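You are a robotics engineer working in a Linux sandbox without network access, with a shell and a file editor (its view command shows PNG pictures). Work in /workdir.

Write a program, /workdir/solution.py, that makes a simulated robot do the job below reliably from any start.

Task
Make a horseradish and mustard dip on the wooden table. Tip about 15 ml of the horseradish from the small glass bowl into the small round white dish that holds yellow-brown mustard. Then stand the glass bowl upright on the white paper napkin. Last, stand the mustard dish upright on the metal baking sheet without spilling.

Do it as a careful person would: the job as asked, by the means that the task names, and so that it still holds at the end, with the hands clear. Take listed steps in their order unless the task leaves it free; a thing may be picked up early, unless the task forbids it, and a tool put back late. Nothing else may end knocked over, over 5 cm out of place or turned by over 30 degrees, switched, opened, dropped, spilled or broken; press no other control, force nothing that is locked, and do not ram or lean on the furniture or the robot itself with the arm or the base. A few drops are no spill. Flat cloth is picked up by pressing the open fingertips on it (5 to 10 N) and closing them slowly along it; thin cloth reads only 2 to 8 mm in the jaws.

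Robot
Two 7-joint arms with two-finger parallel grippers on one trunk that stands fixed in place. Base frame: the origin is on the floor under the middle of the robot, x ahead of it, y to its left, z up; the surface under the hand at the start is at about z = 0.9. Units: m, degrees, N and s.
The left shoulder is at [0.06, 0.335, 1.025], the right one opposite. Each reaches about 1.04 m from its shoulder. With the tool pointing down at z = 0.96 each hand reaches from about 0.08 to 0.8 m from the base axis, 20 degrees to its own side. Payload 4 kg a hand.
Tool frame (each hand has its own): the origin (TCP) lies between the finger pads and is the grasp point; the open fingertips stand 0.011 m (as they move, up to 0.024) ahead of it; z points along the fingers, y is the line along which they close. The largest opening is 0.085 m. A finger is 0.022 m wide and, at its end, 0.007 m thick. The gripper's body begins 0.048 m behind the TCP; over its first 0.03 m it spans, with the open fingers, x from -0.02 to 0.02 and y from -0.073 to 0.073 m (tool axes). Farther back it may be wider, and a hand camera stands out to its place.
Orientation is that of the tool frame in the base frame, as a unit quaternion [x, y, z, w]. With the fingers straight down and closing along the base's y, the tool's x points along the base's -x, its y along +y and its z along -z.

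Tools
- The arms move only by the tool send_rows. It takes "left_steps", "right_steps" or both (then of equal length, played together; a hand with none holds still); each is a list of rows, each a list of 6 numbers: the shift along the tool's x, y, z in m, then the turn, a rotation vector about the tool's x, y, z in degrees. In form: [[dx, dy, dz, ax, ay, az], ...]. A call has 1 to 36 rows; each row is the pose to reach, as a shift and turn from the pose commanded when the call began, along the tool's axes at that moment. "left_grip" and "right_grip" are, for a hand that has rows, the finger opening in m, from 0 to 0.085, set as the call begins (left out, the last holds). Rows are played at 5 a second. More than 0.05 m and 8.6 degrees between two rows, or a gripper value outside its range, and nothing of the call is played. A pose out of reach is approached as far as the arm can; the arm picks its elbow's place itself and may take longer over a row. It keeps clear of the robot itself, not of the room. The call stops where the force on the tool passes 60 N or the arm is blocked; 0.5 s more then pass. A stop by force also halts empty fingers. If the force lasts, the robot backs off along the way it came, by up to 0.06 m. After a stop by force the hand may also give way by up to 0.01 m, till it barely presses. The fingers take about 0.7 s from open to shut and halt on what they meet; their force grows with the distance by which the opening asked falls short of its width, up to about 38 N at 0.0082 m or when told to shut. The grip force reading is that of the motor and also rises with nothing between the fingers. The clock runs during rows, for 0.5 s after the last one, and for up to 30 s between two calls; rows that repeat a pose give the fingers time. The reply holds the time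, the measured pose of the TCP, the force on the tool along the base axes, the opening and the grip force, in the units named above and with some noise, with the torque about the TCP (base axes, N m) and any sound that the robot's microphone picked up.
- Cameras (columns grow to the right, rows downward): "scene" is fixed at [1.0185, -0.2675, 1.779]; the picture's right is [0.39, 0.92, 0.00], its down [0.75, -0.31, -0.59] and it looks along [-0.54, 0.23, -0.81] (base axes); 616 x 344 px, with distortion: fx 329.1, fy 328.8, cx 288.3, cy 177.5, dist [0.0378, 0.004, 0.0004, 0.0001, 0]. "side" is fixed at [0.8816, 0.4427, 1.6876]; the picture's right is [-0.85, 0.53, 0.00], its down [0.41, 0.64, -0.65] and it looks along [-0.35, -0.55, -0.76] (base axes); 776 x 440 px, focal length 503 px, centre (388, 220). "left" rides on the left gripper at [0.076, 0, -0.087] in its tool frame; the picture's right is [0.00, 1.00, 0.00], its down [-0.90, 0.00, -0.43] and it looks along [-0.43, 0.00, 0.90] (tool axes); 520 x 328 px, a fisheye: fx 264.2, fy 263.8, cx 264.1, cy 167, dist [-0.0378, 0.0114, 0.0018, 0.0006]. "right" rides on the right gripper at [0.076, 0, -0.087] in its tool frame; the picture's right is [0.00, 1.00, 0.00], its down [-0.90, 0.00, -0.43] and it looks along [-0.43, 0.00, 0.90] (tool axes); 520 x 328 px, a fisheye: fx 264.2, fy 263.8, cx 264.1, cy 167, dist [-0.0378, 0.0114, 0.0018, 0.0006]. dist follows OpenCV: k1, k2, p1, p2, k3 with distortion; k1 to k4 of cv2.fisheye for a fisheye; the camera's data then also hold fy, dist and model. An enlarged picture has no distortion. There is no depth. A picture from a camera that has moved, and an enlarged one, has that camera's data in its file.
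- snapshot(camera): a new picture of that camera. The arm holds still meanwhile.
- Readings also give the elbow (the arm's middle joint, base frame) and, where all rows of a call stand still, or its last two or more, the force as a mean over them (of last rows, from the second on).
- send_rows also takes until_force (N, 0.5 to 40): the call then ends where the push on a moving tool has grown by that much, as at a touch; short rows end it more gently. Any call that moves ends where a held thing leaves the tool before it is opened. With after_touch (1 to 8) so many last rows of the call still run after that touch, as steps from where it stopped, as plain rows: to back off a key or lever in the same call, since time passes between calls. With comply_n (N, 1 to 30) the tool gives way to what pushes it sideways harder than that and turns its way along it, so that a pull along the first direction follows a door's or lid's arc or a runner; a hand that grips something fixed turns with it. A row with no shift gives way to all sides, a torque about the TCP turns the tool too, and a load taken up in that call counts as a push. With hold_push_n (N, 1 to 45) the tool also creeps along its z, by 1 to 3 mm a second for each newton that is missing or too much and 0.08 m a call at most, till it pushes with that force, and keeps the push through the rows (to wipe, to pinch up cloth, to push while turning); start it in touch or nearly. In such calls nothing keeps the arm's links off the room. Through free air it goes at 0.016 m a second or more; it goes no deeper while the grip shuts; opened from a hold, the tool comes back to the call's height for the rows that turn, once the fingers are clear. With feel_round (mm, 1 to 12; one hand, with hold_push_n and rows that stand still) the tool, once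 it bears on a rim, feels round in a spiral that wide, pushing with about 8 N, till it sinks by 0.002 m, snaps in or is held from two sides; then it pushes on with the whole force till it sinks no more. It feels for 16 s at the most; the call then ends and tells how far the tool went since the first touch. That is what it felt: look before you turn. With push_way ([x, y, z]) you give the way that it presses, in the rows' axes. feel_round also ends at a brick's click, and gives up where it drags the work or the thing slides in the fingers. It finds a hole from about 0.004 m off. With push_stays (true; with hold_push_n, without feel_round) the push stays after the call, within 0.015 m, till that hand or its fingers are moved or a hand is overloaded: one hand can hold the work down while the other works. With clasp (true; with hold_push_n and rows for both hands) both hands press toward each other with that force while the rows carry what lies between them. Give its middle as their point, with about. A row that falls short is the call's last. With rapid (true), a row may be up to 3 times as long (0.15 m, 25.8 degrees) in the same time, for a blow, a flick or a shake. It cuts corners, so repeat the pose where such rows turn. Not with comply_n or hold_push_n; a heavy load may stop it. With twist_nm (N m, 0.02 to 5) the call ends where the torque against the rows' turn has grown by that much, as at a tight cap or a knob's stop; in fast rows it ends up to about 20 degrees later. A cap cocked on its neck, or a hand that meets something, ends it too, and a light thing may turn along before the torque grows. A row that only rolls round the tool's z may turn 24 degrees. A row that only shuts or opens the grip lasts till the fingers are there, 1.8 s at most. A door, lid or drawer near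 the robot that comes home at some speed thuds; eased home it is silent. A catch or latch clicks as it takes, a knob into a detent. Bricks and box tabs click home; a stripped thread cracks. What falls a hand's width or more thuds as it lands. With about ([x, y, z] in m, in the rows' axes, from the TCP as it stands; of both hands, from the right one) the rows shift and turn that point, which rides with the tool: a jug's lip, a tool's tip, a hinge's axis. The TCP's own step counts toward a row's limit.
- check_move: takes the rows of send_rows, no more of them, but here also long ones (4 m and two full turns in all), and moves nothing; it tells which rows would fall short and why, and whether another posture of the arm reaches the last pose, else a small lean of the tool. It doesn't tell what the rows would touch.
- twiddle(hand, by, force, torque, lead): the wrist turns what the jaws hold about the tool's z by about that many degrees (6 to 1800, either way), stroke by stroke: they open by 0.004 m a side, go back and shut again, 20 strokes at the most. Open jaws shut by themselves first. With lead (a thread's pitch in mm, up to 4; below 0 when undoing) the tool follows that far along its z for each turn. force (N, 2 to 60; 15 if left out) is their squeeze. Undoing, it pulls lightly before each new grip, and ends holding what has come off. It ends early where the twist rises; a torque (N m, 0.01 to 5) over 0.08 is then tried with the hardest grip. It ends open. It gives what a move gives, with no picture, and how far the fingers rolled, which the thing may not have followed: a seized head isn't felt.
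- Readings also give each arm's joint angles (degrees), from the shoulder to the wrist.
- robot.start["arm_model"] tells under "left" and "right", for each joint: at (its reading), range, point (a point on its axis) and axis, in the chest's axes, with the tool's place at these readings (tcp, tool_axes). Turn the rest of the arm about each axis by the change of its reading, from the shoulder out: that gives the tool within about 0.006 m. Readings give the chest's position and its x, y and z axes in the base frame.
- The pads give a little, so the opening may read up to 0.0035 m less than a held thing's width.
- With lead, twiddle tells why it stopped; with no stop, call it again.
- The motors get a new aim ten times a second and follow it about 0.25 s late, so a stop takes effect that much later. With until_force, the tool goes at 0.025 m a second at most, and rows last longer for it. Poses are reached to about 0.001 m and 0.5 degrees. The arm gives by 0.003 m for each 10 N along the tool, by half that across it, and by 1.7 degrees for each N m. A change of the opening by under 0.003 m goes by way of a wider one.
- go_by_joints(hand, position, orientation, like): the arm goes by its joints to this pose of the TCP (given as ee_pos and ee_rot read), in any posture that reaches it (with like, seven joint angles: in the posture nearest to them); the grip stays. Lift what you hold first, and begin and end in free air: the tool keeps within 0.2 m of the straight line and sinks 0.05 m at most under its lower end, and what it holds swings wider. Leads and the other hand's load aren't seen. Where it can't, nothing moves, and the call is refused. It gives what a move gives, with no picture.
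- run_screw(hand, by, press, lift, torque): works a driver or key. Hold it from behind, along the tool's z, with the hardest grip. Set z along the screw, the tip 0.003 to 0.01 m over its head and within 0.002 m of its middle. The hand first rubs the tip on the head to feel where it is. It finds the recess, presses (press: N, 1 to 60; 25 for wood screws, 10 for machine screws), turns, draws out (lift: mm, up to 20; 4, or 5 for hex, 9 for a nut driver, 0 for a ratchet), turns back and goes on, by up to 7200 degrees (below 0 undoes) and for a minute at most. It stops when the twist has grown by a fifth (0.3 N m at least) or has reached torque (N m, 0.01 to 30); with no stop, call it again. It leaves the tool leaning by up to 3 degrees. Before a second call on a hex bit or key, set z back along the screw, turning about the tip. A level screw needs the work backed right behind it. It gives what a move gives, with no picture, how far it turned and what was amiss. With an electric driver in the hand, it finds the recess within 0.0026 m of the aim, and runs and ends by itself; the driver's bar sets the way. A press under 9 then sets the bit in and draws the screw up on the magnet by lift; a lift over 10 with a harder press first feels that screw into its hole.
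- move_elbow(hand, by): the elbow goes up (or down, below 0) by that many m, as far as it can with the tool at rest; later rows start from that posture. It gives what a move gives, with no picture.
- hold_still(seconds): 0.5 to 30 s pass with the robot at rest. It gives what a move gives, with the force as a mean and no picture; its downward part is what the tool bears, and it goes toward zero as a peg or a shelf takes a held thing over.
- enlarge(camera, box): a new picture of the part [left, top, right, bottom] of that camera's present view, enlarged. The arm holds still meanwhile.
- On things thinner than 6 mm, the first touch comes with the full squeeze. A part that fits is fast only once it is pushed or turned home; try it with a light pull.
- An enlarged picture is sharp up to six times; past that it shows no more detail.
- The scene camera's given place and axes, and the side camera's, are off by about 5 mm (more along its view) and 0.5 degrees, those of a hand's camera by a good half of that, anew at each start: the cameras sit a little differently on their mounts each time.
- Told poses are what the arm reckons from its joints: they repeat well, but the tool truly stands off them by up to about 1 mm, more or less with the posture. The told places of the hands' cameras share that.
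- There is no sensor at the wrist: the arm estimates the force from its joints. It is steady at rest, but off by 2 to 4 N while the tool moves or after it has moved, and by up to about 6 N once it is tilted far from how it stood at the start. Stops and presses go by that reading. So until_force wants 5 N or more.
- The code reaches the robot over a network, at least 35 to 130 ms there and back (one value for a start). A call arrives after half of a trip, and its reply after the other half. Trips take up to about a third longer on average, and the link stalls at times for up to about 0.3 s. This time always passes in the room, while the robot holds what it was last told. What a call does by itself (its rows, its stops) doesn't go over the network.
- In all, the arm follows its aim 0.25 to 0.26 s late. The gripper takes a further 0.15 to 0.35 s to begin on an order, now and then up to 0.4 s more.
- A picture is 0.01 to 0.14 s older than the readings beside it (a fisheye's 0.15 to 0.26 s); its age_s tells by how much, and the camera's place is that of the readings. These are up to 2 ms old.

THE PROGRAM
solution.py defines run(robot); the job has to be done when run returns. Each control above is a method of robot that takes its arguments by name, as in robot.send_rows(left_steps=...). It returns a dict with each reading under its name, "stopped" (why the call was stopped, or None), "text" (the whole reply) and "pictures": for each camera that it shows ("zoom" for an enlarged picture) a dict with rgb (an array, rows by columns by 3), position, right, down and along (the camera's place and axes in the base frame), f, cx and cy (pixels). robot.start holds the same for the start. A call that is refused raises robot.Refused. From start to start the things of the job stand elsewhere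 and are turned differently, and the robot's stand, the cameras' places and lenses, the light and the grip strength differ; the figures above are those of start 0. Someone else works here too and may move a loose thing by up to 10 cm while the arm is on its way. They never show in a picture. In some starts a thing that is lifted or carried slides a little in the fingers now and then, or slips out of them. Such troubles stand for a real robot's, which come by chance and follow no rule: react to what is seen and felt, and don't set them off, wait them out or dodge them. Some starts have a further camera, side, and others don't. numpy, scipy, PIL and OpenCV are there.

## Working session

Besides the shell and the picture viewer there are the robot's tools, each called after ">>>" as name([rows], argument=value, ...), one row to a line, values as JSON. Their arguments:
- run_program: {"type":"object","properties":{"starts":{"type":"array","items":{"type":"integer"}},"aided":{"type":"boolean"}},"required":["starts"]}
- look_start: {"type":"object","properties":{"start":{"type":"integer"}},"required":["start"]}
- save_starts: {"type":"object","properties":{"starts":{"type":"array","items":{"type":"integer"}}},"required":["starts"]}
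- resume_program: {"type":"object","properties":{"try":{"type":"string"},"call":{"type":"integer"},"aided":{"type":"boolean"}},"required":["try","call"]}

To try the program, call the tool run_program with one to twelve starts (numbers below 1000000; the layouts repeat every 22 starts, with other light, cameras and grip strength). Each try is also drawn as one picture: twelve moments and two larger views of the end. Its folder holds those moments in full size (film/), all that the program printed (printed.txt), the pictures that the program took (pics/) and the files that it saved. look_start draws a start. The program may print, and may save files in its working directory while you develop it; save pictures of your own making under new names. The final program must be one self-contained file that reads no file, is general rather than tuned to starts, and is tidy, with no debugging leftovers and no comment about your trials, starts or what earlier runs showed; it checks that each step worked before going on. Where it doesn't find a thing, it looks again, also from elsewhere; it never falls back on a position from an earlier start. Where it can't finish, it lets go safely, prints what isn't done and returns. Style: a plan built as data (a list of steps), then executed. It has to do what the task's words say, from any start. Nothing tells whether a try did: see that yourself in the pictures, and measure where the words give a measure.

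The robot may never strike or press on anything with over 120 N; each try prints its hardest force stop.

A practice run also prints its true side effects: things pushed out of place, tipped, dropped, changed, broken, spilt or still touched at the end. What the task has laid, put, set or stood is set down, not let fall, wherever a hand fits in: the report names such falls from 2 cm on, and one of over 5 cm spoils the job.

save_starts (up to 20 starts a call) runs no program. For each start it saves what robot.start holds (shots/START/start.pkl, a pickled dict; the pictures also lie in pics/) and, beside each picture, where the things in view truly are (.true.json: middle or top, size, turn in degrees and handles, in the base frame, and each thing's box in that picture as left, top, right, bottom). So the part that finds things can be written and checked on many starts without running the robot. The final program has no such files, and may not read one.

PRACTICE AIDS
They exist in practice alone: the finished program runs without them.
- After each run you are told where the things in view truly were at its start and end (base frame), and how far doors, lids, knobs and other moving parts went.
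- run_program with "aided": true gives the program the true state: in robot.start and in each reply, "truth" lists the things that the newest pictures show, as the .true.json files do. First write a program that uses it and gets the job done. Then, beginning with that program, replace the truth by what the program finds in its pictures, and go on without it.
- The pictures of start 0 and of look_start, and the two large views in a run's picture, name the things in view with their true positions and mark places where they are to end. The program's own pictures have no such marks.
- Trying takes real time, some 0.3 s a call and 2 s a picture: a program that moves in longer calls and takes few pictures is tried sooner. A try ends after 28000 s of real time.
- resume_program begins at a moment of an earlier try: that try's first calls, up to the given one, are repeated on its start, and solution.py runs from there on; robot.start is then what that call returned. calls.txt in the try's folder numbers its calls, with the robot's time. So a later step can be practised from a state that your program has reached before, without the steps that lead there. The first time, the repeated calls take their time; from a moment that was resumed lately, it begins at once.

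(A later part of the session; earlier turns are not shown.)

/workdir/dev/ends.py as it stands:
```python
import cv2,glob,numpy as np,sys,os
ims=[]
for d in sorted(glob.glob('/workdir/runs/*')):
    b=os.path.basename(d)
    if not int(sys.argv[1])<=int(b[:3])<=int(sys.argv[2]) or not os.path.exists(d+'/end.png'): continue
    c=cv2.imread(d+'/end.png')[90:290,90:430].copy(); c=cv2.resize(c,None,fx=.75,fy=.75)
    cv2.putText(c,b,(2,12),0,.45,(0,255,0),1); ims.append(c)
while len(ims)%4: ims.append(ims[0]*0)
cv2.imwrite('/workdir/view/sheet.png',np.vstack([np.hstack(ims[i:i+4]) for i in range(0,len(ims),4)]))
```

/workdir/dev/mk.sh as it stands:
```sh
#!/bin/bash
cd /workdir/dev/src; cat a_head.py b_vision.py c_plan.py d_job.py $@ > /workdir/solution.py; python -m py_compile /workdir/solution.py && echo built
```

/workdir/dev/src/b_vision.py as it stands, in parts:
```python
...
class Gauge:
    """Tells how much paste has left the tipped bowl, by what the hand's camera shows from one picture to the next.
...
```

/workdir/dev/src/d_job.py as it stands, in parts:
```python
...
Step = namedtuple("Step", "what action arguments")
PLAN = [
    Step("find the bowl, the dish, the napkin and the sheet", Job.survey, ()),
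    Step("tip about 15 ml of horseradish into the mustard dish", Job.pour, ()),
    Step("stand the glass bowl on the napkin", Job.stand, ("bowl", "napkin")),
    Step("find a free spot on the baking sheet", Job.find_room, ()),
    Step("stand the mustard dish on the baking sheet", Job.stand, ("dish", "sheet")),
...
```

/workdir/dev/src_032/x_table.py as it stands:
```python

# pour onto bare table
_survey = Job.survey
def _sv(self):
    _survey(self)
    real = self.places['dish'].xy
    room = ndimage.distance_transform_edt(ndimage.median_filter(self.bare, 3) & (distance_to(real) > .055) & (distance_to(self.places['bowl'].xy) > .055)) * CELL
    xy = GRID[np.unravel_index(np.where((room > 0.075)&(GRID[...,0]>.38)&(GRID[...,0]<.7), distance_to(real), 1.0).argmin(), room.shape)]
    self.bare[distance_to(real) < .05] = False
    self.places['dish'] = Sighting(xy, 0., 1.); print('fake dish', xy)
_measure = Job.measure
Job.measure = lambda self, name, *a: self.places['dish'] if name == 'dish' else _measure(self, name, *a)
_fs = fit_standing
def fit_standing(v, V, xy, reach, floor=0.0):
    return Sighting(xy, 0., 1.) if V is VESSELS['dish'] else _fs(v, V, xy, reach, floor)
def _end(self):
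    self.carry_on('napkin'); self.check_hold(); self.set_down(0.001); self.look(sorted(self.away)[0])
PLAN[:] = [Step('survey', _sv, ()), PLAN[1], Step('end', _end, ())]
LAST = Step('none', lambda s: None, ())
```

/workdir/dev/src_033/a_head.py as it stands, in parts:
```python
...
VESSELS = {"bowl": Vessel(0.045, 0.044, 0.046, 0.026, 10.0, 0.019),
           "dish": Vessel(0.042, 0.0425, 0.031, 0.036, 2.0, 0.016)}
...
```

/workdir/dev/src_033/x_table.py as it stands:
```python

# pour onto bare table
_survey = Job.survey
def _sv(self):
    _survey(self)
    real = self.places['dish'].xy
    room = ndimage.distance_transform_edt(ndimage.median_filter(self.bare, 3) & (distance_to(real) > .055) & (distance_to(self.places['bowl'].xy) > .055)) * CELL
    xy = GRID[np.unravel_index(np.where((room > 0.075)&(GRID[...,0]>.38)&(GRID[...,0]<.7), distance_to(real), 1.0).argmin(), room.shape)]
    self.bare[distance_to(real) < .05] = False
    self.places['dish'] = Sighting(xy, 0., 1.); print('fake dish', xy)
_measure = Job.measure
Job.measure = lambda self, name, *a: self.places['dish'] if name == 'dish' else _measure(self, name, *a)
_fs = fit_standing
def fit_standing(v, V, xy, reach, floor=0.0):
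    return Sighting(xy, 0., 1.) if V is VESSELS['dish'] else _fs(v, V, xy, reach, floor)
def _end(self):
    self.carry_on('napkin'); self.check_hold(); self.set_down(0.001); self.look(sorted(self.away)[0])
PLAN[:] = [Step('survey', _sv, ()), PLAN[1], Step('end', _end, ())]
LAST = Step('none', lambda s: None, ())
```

>>> run_program(starts=[205,206,207,210,215,216,219,220,221,208,211,213], aided=true)

```text
start 205: the program ran to its end; ended at 131 s after 96 calls; force stops 0; side effects: horseradish bowl tipped; horseradish bowl is still touched; picture: runs/086_start205/film.png
truly, at the start (base frame, m): small glass bowl middle [0.425, 0.336, 0.923], turned -105.0 degrees; mustard dish middle [0.482, 0.005, 0.915], turned 12.0 degrees; paper napkin middle [0.658, 0.218, 0.901], its own corners [[0.569, 0.25, 0.9], [0.65, 0.124, 0.9], [0.65, 0.124, 0.901], [0.569, 0.25, 0.901]], 54% lying open; baking sheet top [0.555, -0.208, 0.904], turned 1.0 degrees; baking sheet middle [0.555, -0.208, 0.909], turned 1.0 degrees; teaspoon middle [0.562, -0.243, 0.911], turned -89.0 degrees; spoon middle [0.667, -0.159, 0.951], turned -88.0 degrees
truly, at the end (base frame, m): small glass bowl middle [0.517, -0.178, 1.209], turned 132.0 degrees; mustard dish middle [0.482, 0.005, 0.915], turned 12.0 degrees; paper napkin middle [0.658, 0.218, 0.901], its own corners [[0.569, 0.25, 0.9], [0.65, 0.124, 0.9], [0.65, 0.124, 0.901], [0.569, 0.25, 0.901]], 54% lying open; baking sheet top [0.556, -0.208, 0.904], turned 1.0 degrees; spoon middle [0.675, -0.157, 0.955], turned -88.0 degrees; baking sheet middle [0.556, -0.208, 0.909], turned 1.0 degrees; teaspoon middle [0.563, -0.243, 0.911], turned -89.0 degrees; tongs middle [0.405, 0.855, 0.915], turned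 -90.0 degrees; small ramekin middle [0.645, 0.725, 0.923], turned -90.0 degrees; whisk middle [0.48, 0.85, 0.927], turned -90.0 degrees; rectangular dish middle [0.723, 0.502, 0.934], turned -90.0 degrees
first 98.5 end 100.0 17 14 15.3

start 206: the program ran to its end; ended at 142 s after 120 calls; force stops 0; side effects: horseradish bowl tipped; spilled 28 ml or g; horseradish bowl is still touched; something was spilt; picture: runs/086_start206/film.png
truly, at the start (base frame, m): small glass bowl middle [0.462, -0.074, 0.923], turned -96.0 degrees; mustard dish middle [0.659, 0.063, 0.915], turned -29.0 degrees; paper napkin middle [0.708, 0.218, 0.901], its own corners [[0.619, 0.25, 0.9], [0.7, 0.124, 0.9], [0.7, 0.124, 0.901], [0.619, 0.25, 0.901]], 54% lying open; baking sheet top [0.605, -0.276, 0.904], turned 1.0 degrees; baking sheet middle [0.605, -0.276, 0.909], turned 1.0 degrees
truly, at the end (base frame, m): small glass bowl middle [0.627, 0.244, 1.139], turned 93.0 degrees; mustard dish middle [0.659, 0.063, 0.915], turned -29.0 degrees; paper napkin middle [0.708, 0.218, 0.901], its own corners [[0.619, 0.25, 0.9], [0.7, 0.124, 0.9], [0.7, 0.124, 0.901], [0.619, 0.25, 0.901]], 54% lying open; baking sheet top [0.606, -0.276, 0.904], turned 1.0 degrees; rectangular dish middle [0.773, 0.502, 0.934], turned -90.0 degrees; teaspoon middle [0.612, -0.311, 0.911], turned -89.0 degrees; baking sheet middle [0.606, -0.276, 0.909], turned 1.0 degrees
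first 104.0 end 106.0 13 16 15.3

start 207: the program ran to its end; ended at 122 s after 78 calls; force stops 0; side effects: horseradish bowl tipped; spilled 28 ml or g; horseradish bowl is still touched; something was spilt; picture: runs/086_start207/film.png
truly, at the start (base frame, m): small glass bowl middle [0.533, 0.273, 0.923], turned 81.0 degrees; mustard dish middle [0.629, 0.053, 0.915], turned 11.0 degrees; paper napkin middle [0.708, 0.218, 0.901], its own corners [[0.619, 0.25, 0.9], [0.7, 0.124, 0.9], [0.7, 0.124, 0.901], [0.619, 0.25, 0.901]], 54% lying open; baking sheet top [0.52, -0.177, 0.904], turned 1.0 degrees; baking sheet middle [0.52, -0.177, 0.909], turned 1.0 degrees; teaspoon middle [0.526, -0.212, 0.911], turned -89.0 degrees; spoon middle [0.628, -0.127, 0.953], turned -88.0 degrees
truly, at the end (base frame, m): small glass bowl middle [0.487, -0.008, 1.137], turned -16.0 degrees; mustard dish middle [0.629, 0.053, 0.915], turned 11.0 degrees; paper napkin middle [0.708, 0.218, 0.901], its own corners [[0.619, 0.25, 0.9], [0.7, 0.124, 0.9], [0.7, 0.124, 0.901], [0.619, 0.25, 0.901]], 54% lying open; baking sheet top [0.522, -0.177, 0.904], turned 1.0 degrees; spoon middle [0.642, -0.127, 0.951], turned -88.0 degrees; baking sheet middle [0.522, -0.177, 0.909], turned 1.0 degrees; teaspoon middle [0.529, -0.211, 0.911], turned -89.0 degrees; tongs middle [0.455, 0.855, 0.915], turned -90.0 degrees
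first 93.0 end 95.5 17 15 15.2

start 210: the program ran to its end; ended at 136 s after 82 calls; force stops 0; side effects: horseradish bowl tipped; spilled 27 ml or g; spoon was pushed out of place; horseradish bowl is still touched; spoon is still touched; something was spilt; picture: runs/086_start210/film.png
truly, at the start (base frame, m): small glass bowl middle [0.577, -0.1, 0.923], turned 168.0 degrees; mustard dish middle [0.764, -0.013, 0.915], turned 172.0 degrees; paper napkin middle [0.708, 0.168, 0.901], its own corners [[0.619, 0.2, 0.9], [0.7, 0.074, 0.9], [0.7, 0.074, 0.901], [0.619, 0.2, 0.901]], 54% lying open; baking sheet top [0.605, -0.332, 0.904], turned 1.0 degrees; baking sheet middle [0.605, -0.332, 0.909], turned 1.0 degrees; teaspoon middle [0.612, -0.367, 0.911], turned -89.0 degrees; spoon middle [0.717, -0.283, 0.953], turned -88.0 degrees
truly, at the end (base frame, m): small glass bowl middle [0.582, -0.047, 1.098], turned 31.0 degrees; mustard dish middle [0.764, -0.013, 0.915], turned 172.0 degrees; paper napkin middle [0.708, 0.168, 0.901], its own corners [[0.619, 0.2, 0.9], [0.7, 0.074, 0.9], [0.7, 0.074, 0.901], [0.619, 0.2, 0.901]], 54% lying open; baking sheet top [0.6, -0.333, 0.904], turned 0.0 degrees; baking sheet middle [0.6, -0.333, 0.909], turned 0.0 degrees; spoon middle [0.718, -0.291, 0.938], turned -90.0 degrees; teaspoon middle [0.605, -0.367, 0.911], turned -90.0 degrees; tongs middle [0.455, 0.805, 0.915], turned -90.0 degrees; whisk middle [0.53, 0.8, 0.927], turned -90.0 degrees; small ramekin middle [0.695, 0.675, 0.923], turned -90.0 degrees
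first 93.0 end 95.5 19 15 15.9

start 215: the program ran to its end; ended at 131 s after 96 calls; force stops 0; side effects: horseradish bowl tipped; horseradish bowl is still touched; picture: runs/086_start215/film.png
truly, at the start (base frame, m): small glass bowl middle [0.584, 0.026, 0.923], turned -143.0 degrees; mustard dish middle [0.638, -0.149, 0.915], turned -26.0 degrees; paper napkin middle [0.658, 0.218, 0.901], its own corners [[0.569, 0.25, 0.9], [0.65, 0.124, 0.9], [0.65, 0.124, 0.901], [0.569, 0.25, 0.901]], 54% lying open; baking sheet top [0.555, -0.364, 0.904], turned 1.0 degrees; baking sheet middle [0.555, -0.364, 0.909], turned 1.0 degrees; spoon middle [0.667, -0.314, 0.954], turned -88.0 degrees; teaspoon middle [0.562, -0.399, 0.911], turned -89.0 degrees
truly, at the end (base frame, m): small glass bowl middle [0.558, -0.309, 1.209], turned 149.0 degrees; mustard dish middle [0.638, -0.149, 0.915], turned -26.0 degrees; paper napkin middle [0.658, 0.218, 0.901], its own corners [[0.569, 0.25, 0.9], [0.65, 0.124, 0.9], [0.65, 0.124, 0.901], [0.569, 0.25, 0.901]], 54% lying open; baking sheet top [0.557, -0.363, 0.904], turned 1.0 degrees; spoon middle [0.683, -0.311, 0.955], turned -88.0 degrees; baking sheet middle [0.557, -0.363, 0.909], turned 1.0 degrees; teaspoon middle [0.565, -0.398, 0.911], turned -89.0 degrees; tongs middle [0.405, 0.855, 0.915], turned -90.0 degrees; small ramekin middle [0.645, 0.725, 0.923], turned -90.0 degrees; whisk middle [0.48, 0.85, 0.927], turned -90.0 degrees; rectangular dish middle [0.723, 0.502, 0.934], turned -90.0 degrees
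first 98.5 end 100.0 17 14 15.2

start 216: the program ran to its end; ended at 135 s after 98 calls; force stops 0; side effects: horseradish bowl tipped; spilled 26 ml or g; horseradish bowl is still touched; something was spilt; picture: runs/086_start216/film.png
truly, at the start (base frame, m): small glass bowl middle [0.364, 0.203, 0.923], turned -113.0 degrees; mustard dish middle [0.712, -0.08, 0.915], turned 76.0 degrees; paper napkin middle [0.658, 0.218, 0.901], its own corners [[0.569, 0.25, 0.9], [0.65, 0.124, 0.9], [0.65, 0.124, 0.901], [0.569, 0.25, 0.901]], 54% lying open; baking sheet top [0.555, -0.337, 0.904], turned 1.0 degrees; baking sheet middle [0.555, -0.337, 0.909], turned 1.0 degrees; spoon middle [0.667, -0.288, 0.952], turned -88.0 degrees; teaspoon middle [0.562, -0.372, 0.911], turned -89.0 degrees
truly, at the end (base frame, m): small glass bowl middle [0.559, -0.145, 1.138], turned 179.0 degrees; mustard dish middle [0.712, -0.08, 0.915], turned 76.0 degrees; paper napkin middle [0.658, 0.218, 0.901], its own corners [[0.569, 0.25, 0.9], [0.65, 0.124, 0.9], [0.65, 0.124, 0.901], [0.569, 0.25, 0.901]], 54% lying open; baking sheet top [0.556, -0.337, 0.904], turned 1.0 degrees; spoon middle [0.671, -0.286, 0.955], turned -88.0 degrees; baking sheet middle [0.556, -0.337, 0.909], turned 1.0 degrees; teaspoon middle [0.562, -0.372, 0.911], turned -89.0 degrees; tongs middle [0.405, 0.855, 0.915], turned -90.0 degrees; small ramekin middle [0.645, 0.725, 0.923], turned -90.0 degrees; whisk middle [0.48, 0.85, 0.927], turned -90.0 degrees; rectangular dish middle [0.722, 0.503, 0.934], turned -90.0 degrees
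first 98.5 end 100.5 16 15 15.5

start 219: the program ran to its end; ended at 137 s after 95 calls; force stops 0; side effects: horseradish bowl tipped; spilled 18 ml or g; horseradish bowl is still touched; something was spilt; picture: runs/086_start219/film.png
truly, at the start (base frame, m): small glass bowl middle [0.328, 0.38, 0.923], turned -121.0 degrees; mustard dish middle [0.645, -0.002, 0.915], turned 113.0 degrees; paper napkin middle [0.608, 0.218, 0.901], its own corners [[0.519, 0.25, 0.9], [0.6, 0.124, 0.9], [0.6, 0.124, 0.901], [0.519, 0.25, 0.901]], 54% lying open; baking sheet top [0.505, -0.214, 0.904], turned 1.0 degrees; baking sheet middle [0.505, -0.214, 0.909], turned 1.0 degrees; teaspoon middle [0.512, -0.249, 0.911], turned -89.0 degrees; spoon middle [0.617, -0.166, 0.95], turned -88.0 degrees
truly, at the end (base frame, m): small glass bowl middle [0.507, 0.047, 1.094], turned -160.0 degrees; mustard dish middle [0.645, -0.002, 0.915], turned 113.0 degrees; paper napkin middle [0.608, 0.218, 0.901], its own corners [[0.519, 0.25, 0.9], [0.6, 0.124, 0.9], [0.6, 0.124, 0.901], [0.519, 0.25, 0.901]], 54% lying open; baking sheet top [0.506, -0.214, 0.904], turned 1.0 degrees; spoon middle [0.621, -0.163, 0.955], turned -88.0 degrees; baking sheet middle [0.506, -0.214, 0.909], turned 1.0 degrees; teaspoon middle [0.512, -0.249, 0.911], turned -89.0 degrees; small ramekin middle [0.595, 0.725, 0.923], turned -90.0 degrees; rectangular dish middle [0.673, 0.502, 0.934], turned -90.0 degrees; tongs middle [0.355, 0.855, 0.915], turned -90.0 degrees; fork middle [0.64, 0.645, 0.911], turned -4.0 degrees; whisk middle [0.43, 0.85, 0.927], turned -90.0 degrees; lid middle [0.625, 0.83, 1.021], turned -80.0 degrees
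first 98.0 end 99.5 16 14 15.0

start 220: the program ran to its end; ended at 132 s after 82 calls; force stops 0; side effects: horseradish bowl tipped; spilled 28 ml or g; horseradish bowl is still touched; something was spilt; picture: runs/086_start220/film.png
truly, at the start (base frame, m): small glass bowl middle [0.554, -0.06, 0.923], turned 130.0 degrees; mustard dish middle [0.398, -0.035, 0.915], turned 109.0 degrees; paper napkin middle [0.658, 0.218, 0.901], its own corners [[0.569, 0.25, 0.9], [0.65, 0.124, 0.9], [0.65, 0.124, 0.901], [0.569, 0.25, 0.901]], 54% lying open; baking sheet top [0.555, -0.287, 0.904], turned 1.0 degrees; baking sheet middle [0.555, -0.287, 0.909], turned 1.0 degrees; teaspoon middle [0.562, -0.322, 0.911], turned -89.0 degrees; spoon middle [0.667, -0.237, 0.954], turned -88.0 degrees
truly, at the end (base frame, m): small glass bowl middle [0.397, -0.163, 1.214], turned -13.0 degrees; mustard dish middle [0.398, -0.035, 0.915], turned 109.0 degrees; paper napkin middle [0.658, 0.218, 0.901], its own corners [[0.569, 0.25, 0.9], [0.65, 0.124, 0.9], [0.65, 0.124, 0.901], [0.569, 0.25, 0.901]], 54% lying open; baking sheet top [0.557, -0.286, 0.904], turned 1.0 degrees; baking sheet middle [0.557, -0.286, 0.909], turned 1.0 degrees; spoon middle [0.679, -0.235, 0.955], turned -88.0 degrees; teaspoon middle [0.564, -0.321, 0.911], turned -89.0 degrees; tongs middle [0.405, 0.855, 0.915], turned -90.0 degrees; small ramekin middle [0.645, 0.725, 0.923], turned -90.0 degrees; whisk middle [0.48, 0.85, 0.927], turned -90.0 degrees; rectangular dish middle [0.723, 0.502, 0.934], turned -90.0 degrees
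first 94.0 end 96.5 20 15 16.9

start 221: the program ran to its end; ended at 128 s after 76 calls; force stops 0; side effects: horseradish bowl tipped; horseradish bowl is still touched; picture: runs/086_start221/film.png
truly, at the start (base frame, m): small glass bowl middle [0.701, 0.089, 0.923], turned -52.0 degrees; mustard dish middle [0.63, -0.045, 0.915], turned -83.0 degrees; paper napkin middle [0.658, 0.268, 0.901], its own corners [[0.569, 0.3, 0.9], [0.65, 0.174, 0.9], [0.65, 0.174, 0.901], [0.569, 0.3, 0.901]], 54% lying open; baking sheet top [0.556, -0.277, 0.904], turned 1.0 degrees; baking sheet middle [0.556, -0.277, 0.909], turned 1.0 degrees; teaspoon middle [0.562, -0.312, 0.911], turned -89.0 degrees; spoon middle [0.671, -0.226, 0.955], turned -88.0 degrees; tongs middle [0.405, 0.905, 0.915], turned -90.0 degrees
truly, at the end (base frame, m): small glass bowl middle [0.554, -0.208, 1.208], turned 55.0 degrees; mustard dish middle [0.63, -0.045, 0.915], turned -83.0 degrees; paper napkin middle [0.658, 0.268, 0.901], its own corners [[0.569, 0.3, 0.9], [0.65, 0.174, 0.9], [0.65, 0.174, 0.901], [0.569, 0.3, 0.901]], 54% lying open; baking sheet top [0.556, -0.277, 0.904], turned 1.0 degrees; spoon middle [0.675, -0.226, 0.955], turned -88.0 degrees; baking sheet middle [0.556, -0.277, 0.909], turned 1.0 degrees; teaspoon middle [0.563, -0.312, 0.911], turned -89.0 degrees; rectangular dish middle [0.723, 0.552, 0.934], turned -90.0 degrees
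first 92.5 end 95.0 19 15 15.8

start 208: the program ran to its end; ended at 124 s after 78 calls; force stops 0; side effects: horseradish bowl tipped; spilled 29 ml or g; horseradish bowl is still touched; something was spilt; picture: runs/086_start208/film.png
truly, at the start (base frame, m): small glass bowl middle [0.528, 0.147, 0.923], turned -134.0 degrees; mustard dish middle [0.403, 0.072, 0.915], turned 173.0 degrees; paper napkin middle [0.708, 0.218, 0.901], its own corners [[0.619, 0.25, 0.9], [0.7, 0.124, 0.9], [0.7, 0.124, 0.901], [0.619, 0.25, 0.901]], 54% lying open; baking sheet top [0.531, -0.178, 0.904], turned 1.0 degrees; baking sheet middle [0.531, -0.178, 0.909], turned 1.0 degrees; teaspoon middle [0.537, -0.213, 0.911], turned -89.0 degrees; spoon middle [0.638, -0.129, 0.953], turned -88.0 degrees
truly, at the end (base frame, m): small glass bowl middle [0.544, 0.058, 1.093], turned 97.0 degrees; mustard dish middle [0.403, 0.072, 0.915], turned 173.0 degrees; paper napkin middle [0.708, 0.218, 0.901], its own corners [[0.619, 0.25, 0.9], [0.7, 0.124, 0.9], [0.7, 0.124, 0.901], [0.619, 0.25, 0.901]], 54% lying open; baking sheet top [0.532, -0.177, 0.904], turned 1.0 degrees; spoon middle [0.649, -0.126, 0.955], turned -88.0 degrees; baking sheet middle [0.532, -0.177, 0.909], turned 1.0 degrees; teaspoon middle [0.539, -0.212, 0.911], turned -89.0 degrees; mayonnaise ramekin middle [0.941, -0.067, 0.928], turned -90.0 degrees
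first 92.5 end 95.5 17 16 16.6

start 211: the program ran to its end; ended at 142 s after 94 calls; force stops 0; side effects: horseradish bowl tipped; spilled 31 ml or g; horseradish bowl is still touched; something was spilt; picture: runs/086_start211/film.png
truly, at the start (base frame, m): small glass bowl middle [0.5, 0.442, 0.923], turned -132.0 degrees; mustard dish middle [0.668, 0.072, 0.915], turned 175.0 degrees; paper napkin middle [0.708, 0.268, 0.901], its own corners [[0.619, 0.3, 0.9], [0.7, 0.174, 0.9], [0.7, 0.174, 0.901], [0.619, 0.3, 0.901]], 54% lying open; baking sheet top [0.537, -0.128, 0.904], turned 1.0 degrees; baking sheet middle [0.537, -0.128, 0.909], turned 1.0 degrees; teaspoon middle [0.543, -0.163, 0.911], turned -89.0 degrees; spoon middle [0.644, -0.078, 0.953], turned -88.0 degrees
truly, at the end (base frame, m): small glass bowl middle [0.61, 0.193, 1.137], turned 108.0 degrees; mustard dish middle [0.668, 0.072, 0.915], turned 175.0 degrees; paper napkin middle [0.708, 0.268, 0.901], its own corners [[0.619, 0.3, 0.9], [0.7, 0.174, 0.9], [0.7, 0.174, 0.901], [0.619, 0.3, 0.901]], 54% lying open; baking sheet top [0.538, -0.128, 0.904], turned 1.0 degrees; spoon middle [0.651, -0.077, 0.955], turned -88.0 degrees; rectangular dish middle [0.773, 0.552, 0.934], turned -90.0 degrees; baking sheet middle [0.538, -0.128, 0.909], turned 1.0 degrees
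first 98.0 end 99.5 17 14 15.2

start 213: the program ran to its end; ended at 140 s after 97 calls; force stops 0; side effects: horseradish bowl tipped; spilled 11 ml or g; horseradish bowl is still touched; something was spilt; picture: runs/086_start213/film.png
truly, at the start (base frame, m): small glass bowl middle [0.534, 0.341, 0.923], turned -22.0 degrees; mustard dish middle [0.492, 0.079, 0.915], turned 32.0 degrees; paper napkin middle [0.708, 0.168, 0.901], its own corners [[0.619, 0.2, 0.9], [0.7, 0.074, 0.9], [0.7, 0.074, 0.901], [0.619, 0.2, 0.901]], 54% lying open; baking sheet top [0.519, -0.229, 0.904], turned 0.0 degrees; baking sheet middle [0.519, -0.229, 0.909], turned 0.0 degrees; spoon middle [0.611, -0.182, 0.95], turned -88.0 degrees; teaspoon middle [0.525, -0.264, 0.911], turned -90.0 degrees
truly, at the end (base frame, m): small glass bowl middle [0.392, -0.079, 1.101], turned -21.0 degrees; mustard dish middle [0.492, 0.079, 0.915], turned 32.0 degrees; paper napkin middle [0.708, 0.168, 0.901], its own corners [[0.619, 0.2, 0.9], [0.7, 0.074, 0.9], [0.7, 0.074, 0.901], [0.619, 0.2, 0.901]], 54% lying open; baking sheet top [0.521, -0.228, 0.904], turned 1.0 degrees; baking sheet middle [0.521, -0.228, 0.909], turned 1.0 degrees; spoon middle [0.625, -0.181, 0.949], turned -88.0 degrees; teaspoon middle [0.527, -0.263, 0.911], turned -89.0 degrees
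first 98.5 end 100.0 18 14 15.4
```

```bash
cd /workdir; dev/mk.sh; python dev/ends.py 84 84
```

```text
built
Traceback (most recent call last):
  File "/workdir/dev/ends.py", line 9, in <module>
    cv2.imwrite('/workdir/view/sheet.png',np.vstack([np.hstack(ims[i:i+4]) for i in range(0,len(ims),4)]))
                                          ~~~~~~~~~^^^^^^^^^^^^^^^^^^^^^^^^^^^^^^^^^^^^^^^^^^^^^^^^^^^^^^
    return _nx.concatenate(arrs, 0, dtype=dtype, casting=casting)
           ~~~~~~~~~~~~~~~^^^^^^^^^^^^^^^^^^^^^^^^^^^^^^^^^^^^^^^
ValueError: need at least one array to concatenate
```

View /workdir/view/sheet.png

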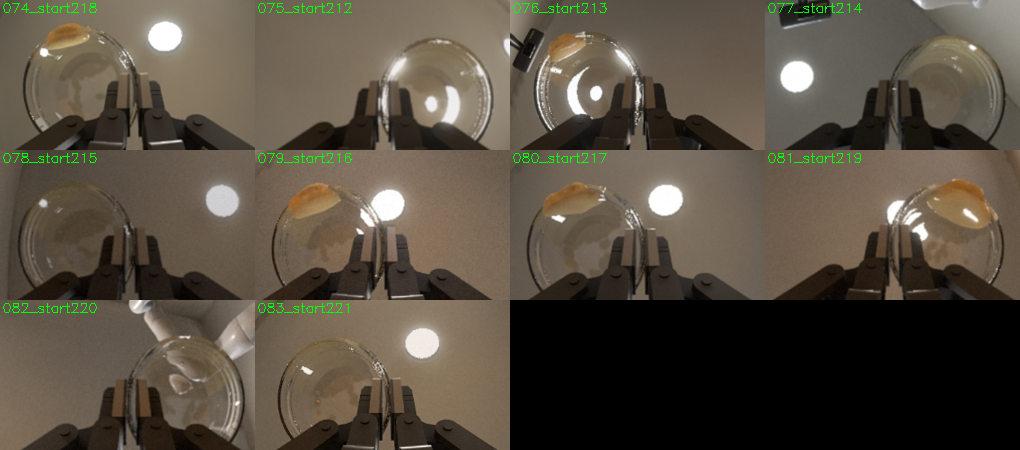

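```bash
cd /workdir; python dev/ends.py 86 86; grep -c . runs/086_start206/dev.txt; grep gauge runs/086_start206/dev.txt | tail -32 | awk '{printf "%s/%s/%s ", $2,$4,$6}'
```

```text
111
0.0/1225/0 0.0/1242/3 0.0/1255/0 0.0/1236/0 0.0/1239/0 0.0/1256/1 0.0/1264/1 0.0/1250/2 0.0/1252/1 0.0/1233/3 0.0/1275/0 0.0/1251/2 0.0/1198/1 0.0/1278/2 0.0/1302/1 0.0/1311/0 0.0/1327/0 0.0/1337/0 0.0/1315/0 0.0/1342/1 0.0/1348/0 0.0/1325/0 0.0/1338/0 0.0/1316/0 0.0/1346/0 0.0/1368/1 0.0/1341/0 5.8/1322/6 8.4/1199/18 11.1/1064/15 12.8/1017/0 15.3/907/6 
```

View /workdir/view/sheet.png

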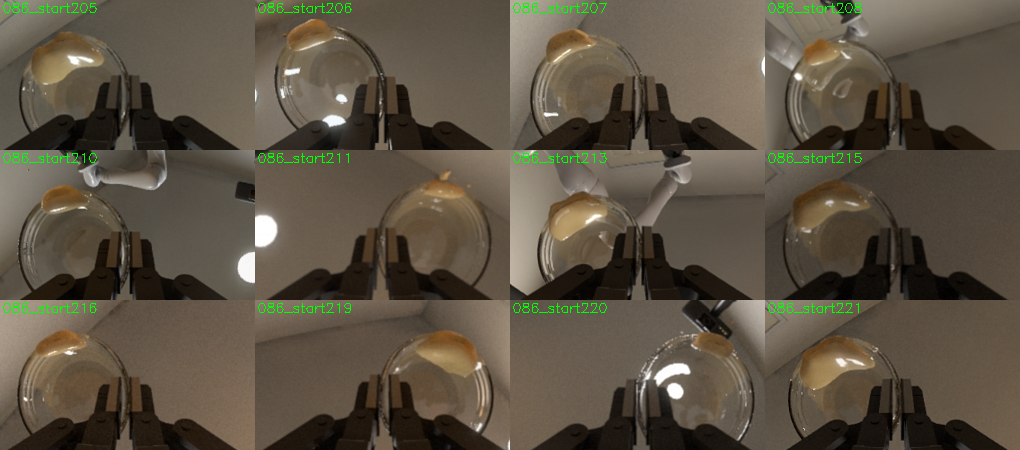

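```bash
cd /workdir/dev; cat > src/x_low.py <<'E'

# table pour from the height that the lip has over the mustard
VESSELS['dish'] = VESSELS['dish']._replace(height=0.019)
_read2 = Gauge.read; _G = []
def _rd2(self, *a):
    r = _read2(self, *a); _G.append((a[-2], round(self.by_outline), round(self.by_tilt), round(r, 1))); return r
Gauge.read = _rd2
PLAN[:] = PLAN[:2]
LAST = Step('none', lambda s: _print('first', min(g[0] for g in _G if g[2] > 0), 'end', *_G[-1]), ())
E
./mk.sh x_dev.py x_table.py x_low.py
```

```text
built
```

>>> run_program(starts=[205,206,207,210,215,216,219,220,221,208,211,213], aided=true)

```text
start 205: the program ran to its end; ended at 112 s after 73 calls; force stops 0; side effects: spilled 12 ml or g; horseradish bowl is still touched; something was spilt; picture: runs/087_start205/film.png
truly, at the start (base frame, m): small glass bowl middle [0.425, 0.336, 0.923], turned -105.0 degrees; mustard dish middle [0.482, 0.005, 0.915], turned 12.0 degrees; paper napkin middle [0.658, 0.218, 0.901], its own corners [[0.569, 0.25, 0.9], [0.65, 0.124, 0.9], [0.65, 0.124, 0.901], [0.569, 0.25, 0.901]], 54% lying open; baking sheet top [0.555, -0.208, 0.904], turned 1.0 degrees; baking sheet middle [0.555, -0.208, 0.909], turned 1.0 degrees; teaspoon middle [0.562, -0.243, 0.911], turned -89.0 degrees; spoon middle [0.667, -0.159, 0.951], turned -88.0 degrees
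truly, at the end (base frame, m): small glass bowl middle [0.45, 0.124, 0.957], turned -166.0 degrees; mustard dish middle [0.482, 0.005, 0.915], turned 12.0 degrees; paper napkin middle [0.658, 0.218, 0.901], its own corners [[0.569, 0.25, 0.9], [0.65, 0.124, 0.9], [0.65, 0.124, 0.901], [0.569, 0.25, 0.901]], 54% lying open; baking sheet top [0.556, -0.208, 0.904], turned 1.0 degrees; baking sheet middle [0.556, -0.208, 0.909], turned 1.0 degrees; spoon middle [0.671, -0.157, 0.955], turned -88.0 degrees; teaspoon middle [0.562, -0.243, 0.911], turned -89.0 degrees
fake dish [0.476 0.136]
first 92.5 end 95.5 15 15 15.4

start 206: the program ran to its end; ended at 146 s after 111 calls; force stops 0; side effects: spilled 16 ml or g; horseradish bowl is still touched; something was spilt; picture: runs/087_start206/film.png
truly, at the start (base frame, m): small glass bowl middle [0.462, -0.074, 0.923], turned -96.0 degrees; mustard dish middle [0.659, 0.063, 0.915], turned -29.0 degrees; paper napkin middle [0.708, 0.218, 0.901], its own corners [[0.619, 0.25, 0.9], [0.7, 0.124, 0.9], [0.7, 0.124, 0.901], [0.619, 0.25, 0.901]], 54% lying open; baking sheet top [0.605, -0.276, 0.904], turned 1.0 degrees; baking sheet middle [0.605, -0.276, 0.909], turned 1.0 degrees
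truly, at the end (base frame, m): small glass bowl middle [0.531, 0.081, 0.955], turned -80.0 degrees; mustard dish middle [0.659, 0.063, 0.915], turned -29.0 degrees; paper napkin middle [0.708, 0.218, 0.901], its own corners [[0.619, 0.25, 0.9], [0.7, 0.124, 0.9], [0.7, 0.124, 0.901], [0.619, 0.25, 0.901]], 54% lying open; baking sheet top [0.606, -0.276, 0.904], turned 1.0 degrees; spoon middle [0.721, -0.225, 0.955], turned -88.0 degrees; baking sheet middle [0.606, -0.276, 0.909], turned 1.0 degrees; teaspoon middle [0.612, -0.311, 0.911], turned -89.0 degrees
fake dish [0.52  0.056]
tip about 15 ml of horseradish into the mustard dish: the bowl has slid in the fingers
first 98.5 end 100.0 18 14 15.6

start 207: the program ran to its end; ended at 113 s after 71 calls; force stops 0; side effects: spilled 15 ml or g; horseradish bowl is still touched; something was spilt; picture: runs/087_start207/film.png
truly, at the start (base frame, m): small glass bowl middle [0.533, 0.273, 0.923], turned 81.0 degrees; mustard dish middle [0.629, 0.053, 0.915], turned 11.0 degrees; paper napkin middle [0.708, 0.218, 0.901], its own corners [[0.619, 0.25, 0.9], [0.7, 0.124, 0.9], [0.7, 0.124, 0.901], [0.619, 0.25, 0.901]], 54% lying open; baking sheet top [0.52, -0.177, 0.904], turned 1.0 degrees; baking sheet middle [0.52, -0.177, 0.909], turned 1.0 degrees; teaspoon middle [0.526, -0.212, 0.911], turned -89.0 degrees; spoon middle [0.628, -0.127, 0.953], turned -88.0 degrees
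truly, at the end (base frame, m): small glass bowl middle [0.46, 0.046, 0.957], turned 42.0 degrees; mustard dish middle [0.629, 0.053, 0.915], turned 11.0 degrees; paper napkin middle [0.708, 0.218, 0.901], its own corners [[0.619, 0.25, 0.9], [0.7, 0.124, 0.9], [0.7, 0.124, 0.901], [0.619, 0.25, 0.901]], 54% lying open; baking sheet top [0.52, -0.177, 0.904], turned 1.0 degrees; baking sheet middle [0.52, -0.177, 0.909], turned 1.0 degrees; spoon middle [0.632, -0.126, 0.955], turned -88.0 degrees; teaspoon middle [0.526, -0.212, 0.911], turned -89.0 degrees
fake dish [0.488 0.056]
first 92.5 end 95.0 17 15 15.2

start 210: the program ran to its end; ended at 109 s after 75 calls; force stops 0; side effects: spilled 14 ml or g; horseradish bowl is still touched; something was spilt; picture: runs/087_start210/film.png
truly, at the start (base frame, m): small glass bowl middle [0.577, -0.1, 0.923], turned 168.0 degrees; mustard dish middle [0.764, -0.013, 0.915], turned 172.0 degrees; paper napkin middle [0.708, 0.168, 0.901], its own corners [[0.619, 0.2, 0.9], [0.7, 0.074, 0.9], [0.7, 0.074, 0.901], [0.619, 0.2, 0.901]], 54% lying open; baking sheet top [0.605, -0.332, 0.904], turned 1.0 degrees; baking sheet middle [0.605, -0.332, 0.909], turned 1.0 degrees; teaspoon middle [0.612, -0.367, 0.911], turned -89.0 degrees; spoon middle [0.717, -0.283, 0.953], turned -88.0 degrees
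truly, at the end (base frame, m): small glass bowl middle [0.651, 0.056, 0.956], turned 166.0 degrees; mustard dish middle [0.764, -0.013, 0.915], turned 172.0 degrees; paper napkin middle [0.708, 0.168, 0.901], its own corners [[0.619, 0.2, 0.9], [0.7, 0.074, 0.9], [0.7, 0.074, 0.901], [0.619, 0.2, 0.901]], 54% lying open; baking sheet top [0.606, -0.332, 0.904], turned 1.0 degrees; teaspoon middle [0.612, -0.367, 0.911], turned -89.0 degrees; rectangular dish middle [0.773, 0.452, 0.934], turned -90.0 degrees; spoon middle [0.721, -0.281, 0.955], turned -88.0 degrees; baking sheet middle [0.606, -0.332, 0.909], turned 1.0 degrees
fake dish [0.648 0.028]
first 93.5 end 96.0 20 15 16.5

start 215: the program ran to its end; ended at 101 s after 75 calls; force stops 0; side effects: spilled 16 ml or g; horseradish bowl is still touched; something was spilt; picture: runs/087_start215/film.png
truly, at the start (base frame, m): small glass bowl middle [0.584, 0.026, 0.923], turned -143.0 degrees; mustard dish middle [0.638, -0.149, 0.915], turned -26.0 degrees; paper napkin middle [0.658, 0.218, 0.901], its own corners [[0.569, 0.25, 0.9], [0.65, 0.124, 0.9], [0.65, 0.124, 0.901], [0.569, 0.25, 0.901]], 54% lying open; baking sheet top [0.555, -0.364, 0.904], turned 1.0 degrees; baking sheet middle [0.555, -0.364, 0.909], turned 1.0 degrees; spoon middle [0.667, -0.314, 0.954], turned -88.0 degrees; teaspoon middle [0.562, -0.399, 0.911], turned -89.0 degrees
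truly, at the end (base frame, m): small glass bowl middle [0.508, -0.182, 0.954], turned -127.0 degrees; mustard dish middle [0.638, -0.149, 0.915], turned -26.0 degrees; paper napkin middle [0.658, 0.218, 0.901], its own corners [[0.569, 0.25, 0.9], [0.65, 0.124, 0.9], [0.65, 0.124, 0.901], [0.569, 0.25, 0.901]], 54% lying open; baking sheet top [0.556, -0.364, 0.904], turned 1.0 degrees; baking sheet middle [0.556, -0.364, 0.909], turned 1.0 degrees; spoon middle [0.671, -0.313, 0.955], turned -88.0 degrees; teaspoon middle [0.562, -0.399, 0.911], turned -89.0 degrees; tongs middle [0.405, 0.855, 0.915], turned -90.0 degrees; mayonnaise ramekin middle [0.965, -0.253, 0.928], turned -90.0 degrees; small ramekin middle [0.645, 0.725, 0.923], turned -90.0 degrees; whisk middle [0.48, 0.85, 0.927], turned -90.0 degrees; rectangular dish middle [0.723, 0.502, 0.934], turned -90.0 degrees
fake dish [ 0.504 -0.152]
first 93.5 end 96.0 18 15 16.0

start 216: the program ran to its end; ended at 102 s after 71 calls; force stops 0; side effects: spilled 15 ml or g; horseradish bowl is still touched; something was spilt; picture: runs/087_start216/film.png
truly, at the start (base frame, m): small glass bowl middle [0.364, 0.203, 0.923], turned -113.0 degrees; mustard dish middle [0.712, -0.08, 0.915], turned 76.0 degrees; paper napkin middle [0.658, 0.218, 0.901], its own corners [[0.569, 0.25, 0.9], [0.65, 0.124, 0.9], [0.65, 0.124, 0.901], [0.569, 0.25, 0.901]], 54% lying open; baking sheet top [0.555, -0.337, 0.904], turned 1.0 degrees; baking sheet middle [0.555, -0.337, 0.909], turned 1.0 degrees; spoon middle [0.667, -0.288, 0.952], turned -88.0 degrees; teaspoon middle [0.562, -0.372, 0.911], turned -89.0 degrees
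truly, at the end (base frame, m): small glass bowl middle [0.579, -0.119, 0.956], turned -138.0 degrees; mustard dish middle [0.712, -0.08, 0.915], turned 76.0 degrees; paper napkin middle [0.658, 0.218, 0.901], its own corners [[0.569, 0.25, 0.9], [0.65, 0.124, 0.9], [0.65, 0.124, 0.901], [0.569, 0.25, 0.901]], 54% lying open; baking sheet top [0.556, -0.337, 0.904], turned 1.0 degrees; spoon middle [0.671, -0.286, 0.955], turned -88.0 degrees; baking sheet middle [0.556, -0.337, 0.909], turned 1.0 degrees; teaspoon middle [0.562, -0.372, 0.911], turned -89.0 degrees; mayonnaise ramekin middle [0.965, -0.226, 0.928], turned -90.0 degrees; tongs middle [0.405, 0.855, 0.915], turned -90.0 degrees; small ramekin middle [0.645, 0.725, 0.923], turned -90.0 degrees; whisk middle [0.48, 0.85, 0.927], turned -90.0 degrees; rectangular dish middle [0.722, 0.503, 0.934], turned -90.0 degrees
fake dish [ 0.572 -0.088]
first 92.5 end 95.0 17 15 15.3

start 219: the program ran to its end; ended at 109 s after 75 calls; force stops 0; side effects: spilled 17 ml or g; horseradish bowl is still touched; something was spilt; picture: runs/087_start219/film.png
truly, at the start (base frame, m): small glass bowl middle [0.328, 0.38, 0.923], turned -121.0 degrees; mustard dish middle [0.645, -0.002, 0.915], turned 113.0 degrees; paper napkin middle [0.608, 0.218, 0.901], its own corners [[0.519, 0.25, 0.9], [0.6, 0.124, 0.9], [0.6, 0.124, 0.901], [0.519, 0.25, 0.901]], 54% lying open; baking sheet top [0.505, -0.214, 0.904], turned 1.0 degrees; baking sheet middle [0.505, -0.214, 0.909], turned 1.0 degrees; teaspoon middle [0.512, -0.249, 0.911], turned -89.0 degrees; spoon middle [0.617, -0.166, 0.95], turned -88.0 degrees
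truly, at the end (base frame, m): small glass bowl middle [0.51, -0.033, 0.956], turned -147.0 degrees; mustard dish middle [0.645, -0.002, 0.915], turned 113.0 degrees; paper napkin middle [0.608, 0.218, 0.901], its own corners [[0.519, 0.25, 0.9], [0.6, 0.124, 0.9], [0.6, 0.124, 0.901], [0.519, 0.25, 0.901]], 54% lying open; baking sheet top [0.506, -0.214, 0.904], turned 1.0 degrees; spoon middle [0.621, -0.163, 0.955], turned -88.0 degrees; baking sheet middle [0.506, -0.214, 0.909], turned 1.0 degrees; teaspoon middle [0.512, -0.249, 0.911], turned -89.0 degrees; mayonnaise ramekin middle [0.915, -0.103, 0.928], turned -90.0 degrees; small ramekin middle [0.595, 0.725, 0.923], turned -90.0 degrees; rectangular dish middle [0.673, 0.502, 0.934], turned -90.0 degrees; tongs middle [0.355, 0.855, 0.915], turned -90.0 degrees; fork middle [0.64, 0.645, 0.911], turned -4.0 degrees; whisk middle [0.43, 0.85, 0.927], turned -90.0 degrees; lid middle [0.625, 0.83, 1.021], turned -80.0 degrees
fake dish [ 0.504 -0.004]
first 93.0 end 96.0 19 16 17.1

start 220: the program ran to its end; ended at 118 s after 77 calls; force stops 0; side effects: spilled 14 ml or g; horseradish bowl is still touched; something was spilt; picture: runs/087_start220/film.png
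truly, at the start (base frame, m): small glass bowl middle [0.554, -0.06, 0.923], turned 130.0 degrees; mustard dish middle [0.398, -0.035, 0.915], turned 109.0 degrees; paper napkin middle [0.658, 0.218, 0.901], its own corners [[0.569, 0.25, 0.9], [0.65, 0.124, 0.9], [0.65, 0.124, 0.901], [0.569, 0.25, 0.901]], 54% lying open; baking sheet top [0.555, -0.287, 0.904], turned 1.0 degrees; baking sheet middle [0.555, -0.287, 0.909], turned 1.0 degrees; teaspoon middle [0.562, -0.322, 0.911], turned -89.0 degrees; spoon middle [0.667, -0.237, 0.954], turned -88.0 degrees
truly, at the end (base frame, m): small glass bowl middle [0.385, 0.075, 0.953], turned -166.0 degrees; mustard dish middle [0.398, -0.035, 0.915], turned 109.0 degrees; paper napkin middle [0.658, 0.218, 0.901], its own corners [[0.569, 0.25, 0.9], [0.65, 0.124, 0.9], [0.65, 0.124, 0.901], [0.569, 0.25, 0.901]], 54% lying open; baking sheet top [0.556, -0.287, 0.904], turned 1.0 degrees; baking sheet middle [0.556, -0.287, 0.909], turned 1.0 degrees; teaspoon middle [0.562, -0.322, 0.911], turned -89.0 degrees; spoon middle [0.671, -0.236, 0.955], turned -88.0 degrees
fake dish [0.4   0.096]
first 94.0 end 96.5 19 15 16.4

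start 221: the program ran to its end; ended at 127 s after 89 calls; force stops 0; side effects: spilled 17 ml or g; horseradish bowl is still touched; something was spilt; picture: runs/087_start221/film.png
truly, at the start (base frame, m): small glass bowl middle [0.701, 0.089, 0.923], turned -52.0 degrees; mustard dish middle [0.63, -0.045, 0.915], turned -83.0 degrees; paper napkin middle [0.658, 0.268, 0.901], its own corners [[0.569, 0.3, 0.9], [0.65, 0.174, 0.9], [0.65, 0.174, 0.901], [0.569, 0.3, 0.901]], 54% lying open; baking sheet top [0.556, -0.277, 0.904], turned 1.0 degrees; baking sheet middle [0.556, -0.277, 0.909], turned 1.0 degrees; teaspoon middle [0.562, -0.312, 0.911], turned -89.0 degrees; spoon middle [0.671, -0.226, 0.955], turned -88.0 degrees; tongs middle [0.405, 0.905, 0.915], turned -90.0 degrees
truly, at the end (base frame, m): small glass bowl middle [0.497, -0.075, 0.957], turned -35.0 degrees; mustard dish middle [0.63, -0.045, 0.915], turned -83.0 degrees; paper napkin middle [0.658, 0.268, 0.901], its own corners [[0.569, 0.3, 0.9], [0.65, 0.174, 0.9], [0.65, 0.174, 0.901], [0.569, 0.3, 0.901]], 54% lying open; baking sheet top [0.556, -0.277, 0.904], turned 1.0 degrees; baking sheet middle [0.556, -0.277, 0.909], turned 1.0 degrees; spoon middle [0.671, -0.226, 0.955], turned -88.0 degrees; teaspoon middle [0.562, -0.312, 0.911], turned -89.0 degrees; mayonnaise ramekin middle [0.965, -0.166, 0.928], turned -90.0 degrees; rectangular dish middle [0.723, 0.552, 0.934], turned -90.0 degrees
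fake dish [ 0.492 -0.048]
first 98.0 end 99.5 18 14 15.7

start 208: the program ran to its end; ended at 115 s after 91 calls; force stops 0; side effects: spilled 16 ml or g; horseradish bowl is still touched; something was spilt; picture: runs/087_start208/film.png
truly, at the start (base frame, m): small glass bowl middle [0.528, 0.147, 0.923], turned -134.0 degrees; mustard dish middle [0.403, 0.072, 0.915], turned 173.0 degrees; paper napkin middle [0.708, 0.218, 0.901], its own corners [[0.619, 0.25, 0.9], [0.7, 0.124, 0.9], [0.7, 0.124, 0.901], [0.619, 0.25, 0.901]], 54% lying open; baking sheet top [0.531, -0.178, 0.904], turned 1.0 degrees; baking sheet middle [0.531, -0.178, 0.909], turned 1.0 degrees; teaspoon middle [0.537, -0.213, 0.911], turned -89.0 degrees; spoon middle [0.638, -0.129, 0.953], turned -88.0 degrees
truly, at the end (base frame, m): small glass bowl middle [0.423, 0.255, 0.955], turned -134.0 degrees; mustard dish middle [0.403, 0.072, 0.915], turned 173.0 degrees; paper napkin middle [0.708, 0.218, 0.901], its own corners [[0.619, 0.25, 0.9], [0.7, 0.124, 0.9], [0.7, 0.124, 0.901], [0.619, 0.25, 0.901]], 54% lying open; baking sheet top [0.532, -0.177, 0.904], turned 1.0 degrees; rectangular dish middle [0.773, 0.502, 0.934], turned -90.0 degrees; teaspoon middle [0.539, -0.212, 0.911], turned -89.0 degrees
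fake dish [0.428 0.228]
first 98.5 end 100.0 19 14 15.7

start 211: the program ran to its end; ended at 133 s after 95 calls; force stops 0; side effects: spilled 18 ml or g; horseradish bowl is still touched; something was spilt; picture: runs/087_start211/film.png
truly, at the start (base frame, m): small glass bowl middle [0.5, 0.442, 0.923], turned -132.0 degrees; mustard dish middle [0.668, 0.072, 0.915], turned 175.0 degrees; paper napkin middle [0.708, 0.268, 0.901], its own corners [[0.619, 0.3, 0.9], [0.7, 0.174, 0.9], [0.7, 0.174, 0.901], [0.619, 0.3, 0.901]], 54% lying open; baking sheet top [0.537, -0.128, 0.904], turned 1.0 degrees; baking sheet middle [0.537, -0.128, 0.909], turned 1.0 degrees; teaspoon middle [0.543, -0.163, 0.911], turned -89.0 degrees; spoon middle [0.644, -0.078, 0.953], turned -88.0 degrees
truly, at the end (base frame, m): small glass bowl middle [0.516, 0.066, 0.954], turned 174.0 degrees; mustard dish middle [0.668, 0.072, 0.915], turned 175.0 degrees; paper napkin middle [0.708, 0.268, 0.901], its own corners [[0.619, 0.3, 0.9], [0.7, 0.174, 0.9], [0.7, 0.174, 0.901], [0.619, 0.3, 0.901]], 54% lying open; baking sheet top [0.538, -0.128, 0.904], turned 1.0 degrees; baking sheet middle [0.538, -0.128, 0.909], turned 1.0 degrees; spoon middle [0.651, -0.077, 0.955], turned -88.0 degrees; teaspoon middle [0.544, -0.163, 0.911], turned -89.0 degrees
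fake dish [0.54  0.076]
first 99.5 end 101.0 20 14 16.0

start 213: the program ran to its end; ended at 173 s after 122 calls; force stops 0; side effects: spilled 17 ml or g; horseradish bowl is still touched; something was spilt; picture: runs/087_start213/film.png
truly, at the start (base frame, m): small glass bowl middle [0.534, 0.341, 0.923], turned -22.0 degrees; mustard dish middle [0.492, 0.079, 0.915], turned 32.0 degrees; paper napkin middle [0.708, 0.168, 0.901], its own corners [[0.619, 0.2, 0.9], [0.7, 0.074, 0.9], [0.7, 0.074, 0.901], [0.619, 0.2, 0.901]], 54% lying open; baking sheet top [0.519, -0.229, 0.904], turned 0.0 degrees; baking sheet middle [0.519, -0.229, 0.909], turned 0.0 degrees; spoon middle [0.611, -0.182, 0.95], turned -88.0 degrees; teaspoon middle [0.525, -0.264, 0.911], turned -90.0 degrees
truly, at the end (base frame, m): small glass bowl middle [0.486, 0.241, 0.958], turned 10.0 degrees; mustard dish middle [0.492, 0.079, 0.915], turned 32.0 degrees; paper napkin middle [0.708, 0.168, 0.901], its own corners [[0.619, 0.2, 0.9], [0.7, 0.074, 0.9], [0.7, 0.074, 0.901], [0.619, 0.2, 0.901]], 54% lying open; baking sheet top [0.519, -0.229, 0.904], turned 0.0 degrees; rectangular dish middle [0.773, 0.452, 0.934], turned -90.0 degrees; teaspoon middle [0.525, -0.264, 0.911], turned -90.0 degrees; baking sheet middle [0.519, -0.229, 0.909], turned 0.0 degrees
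fake dish [0.488 0.212]
tip about 15 ml of horseradish into the mustard dish: the bowl slipped out of the fingers
first 101.0 end 102.5 19 14 15.9
```

```bash
cd /workdir; dev/mk.sh
```

```text
built
```

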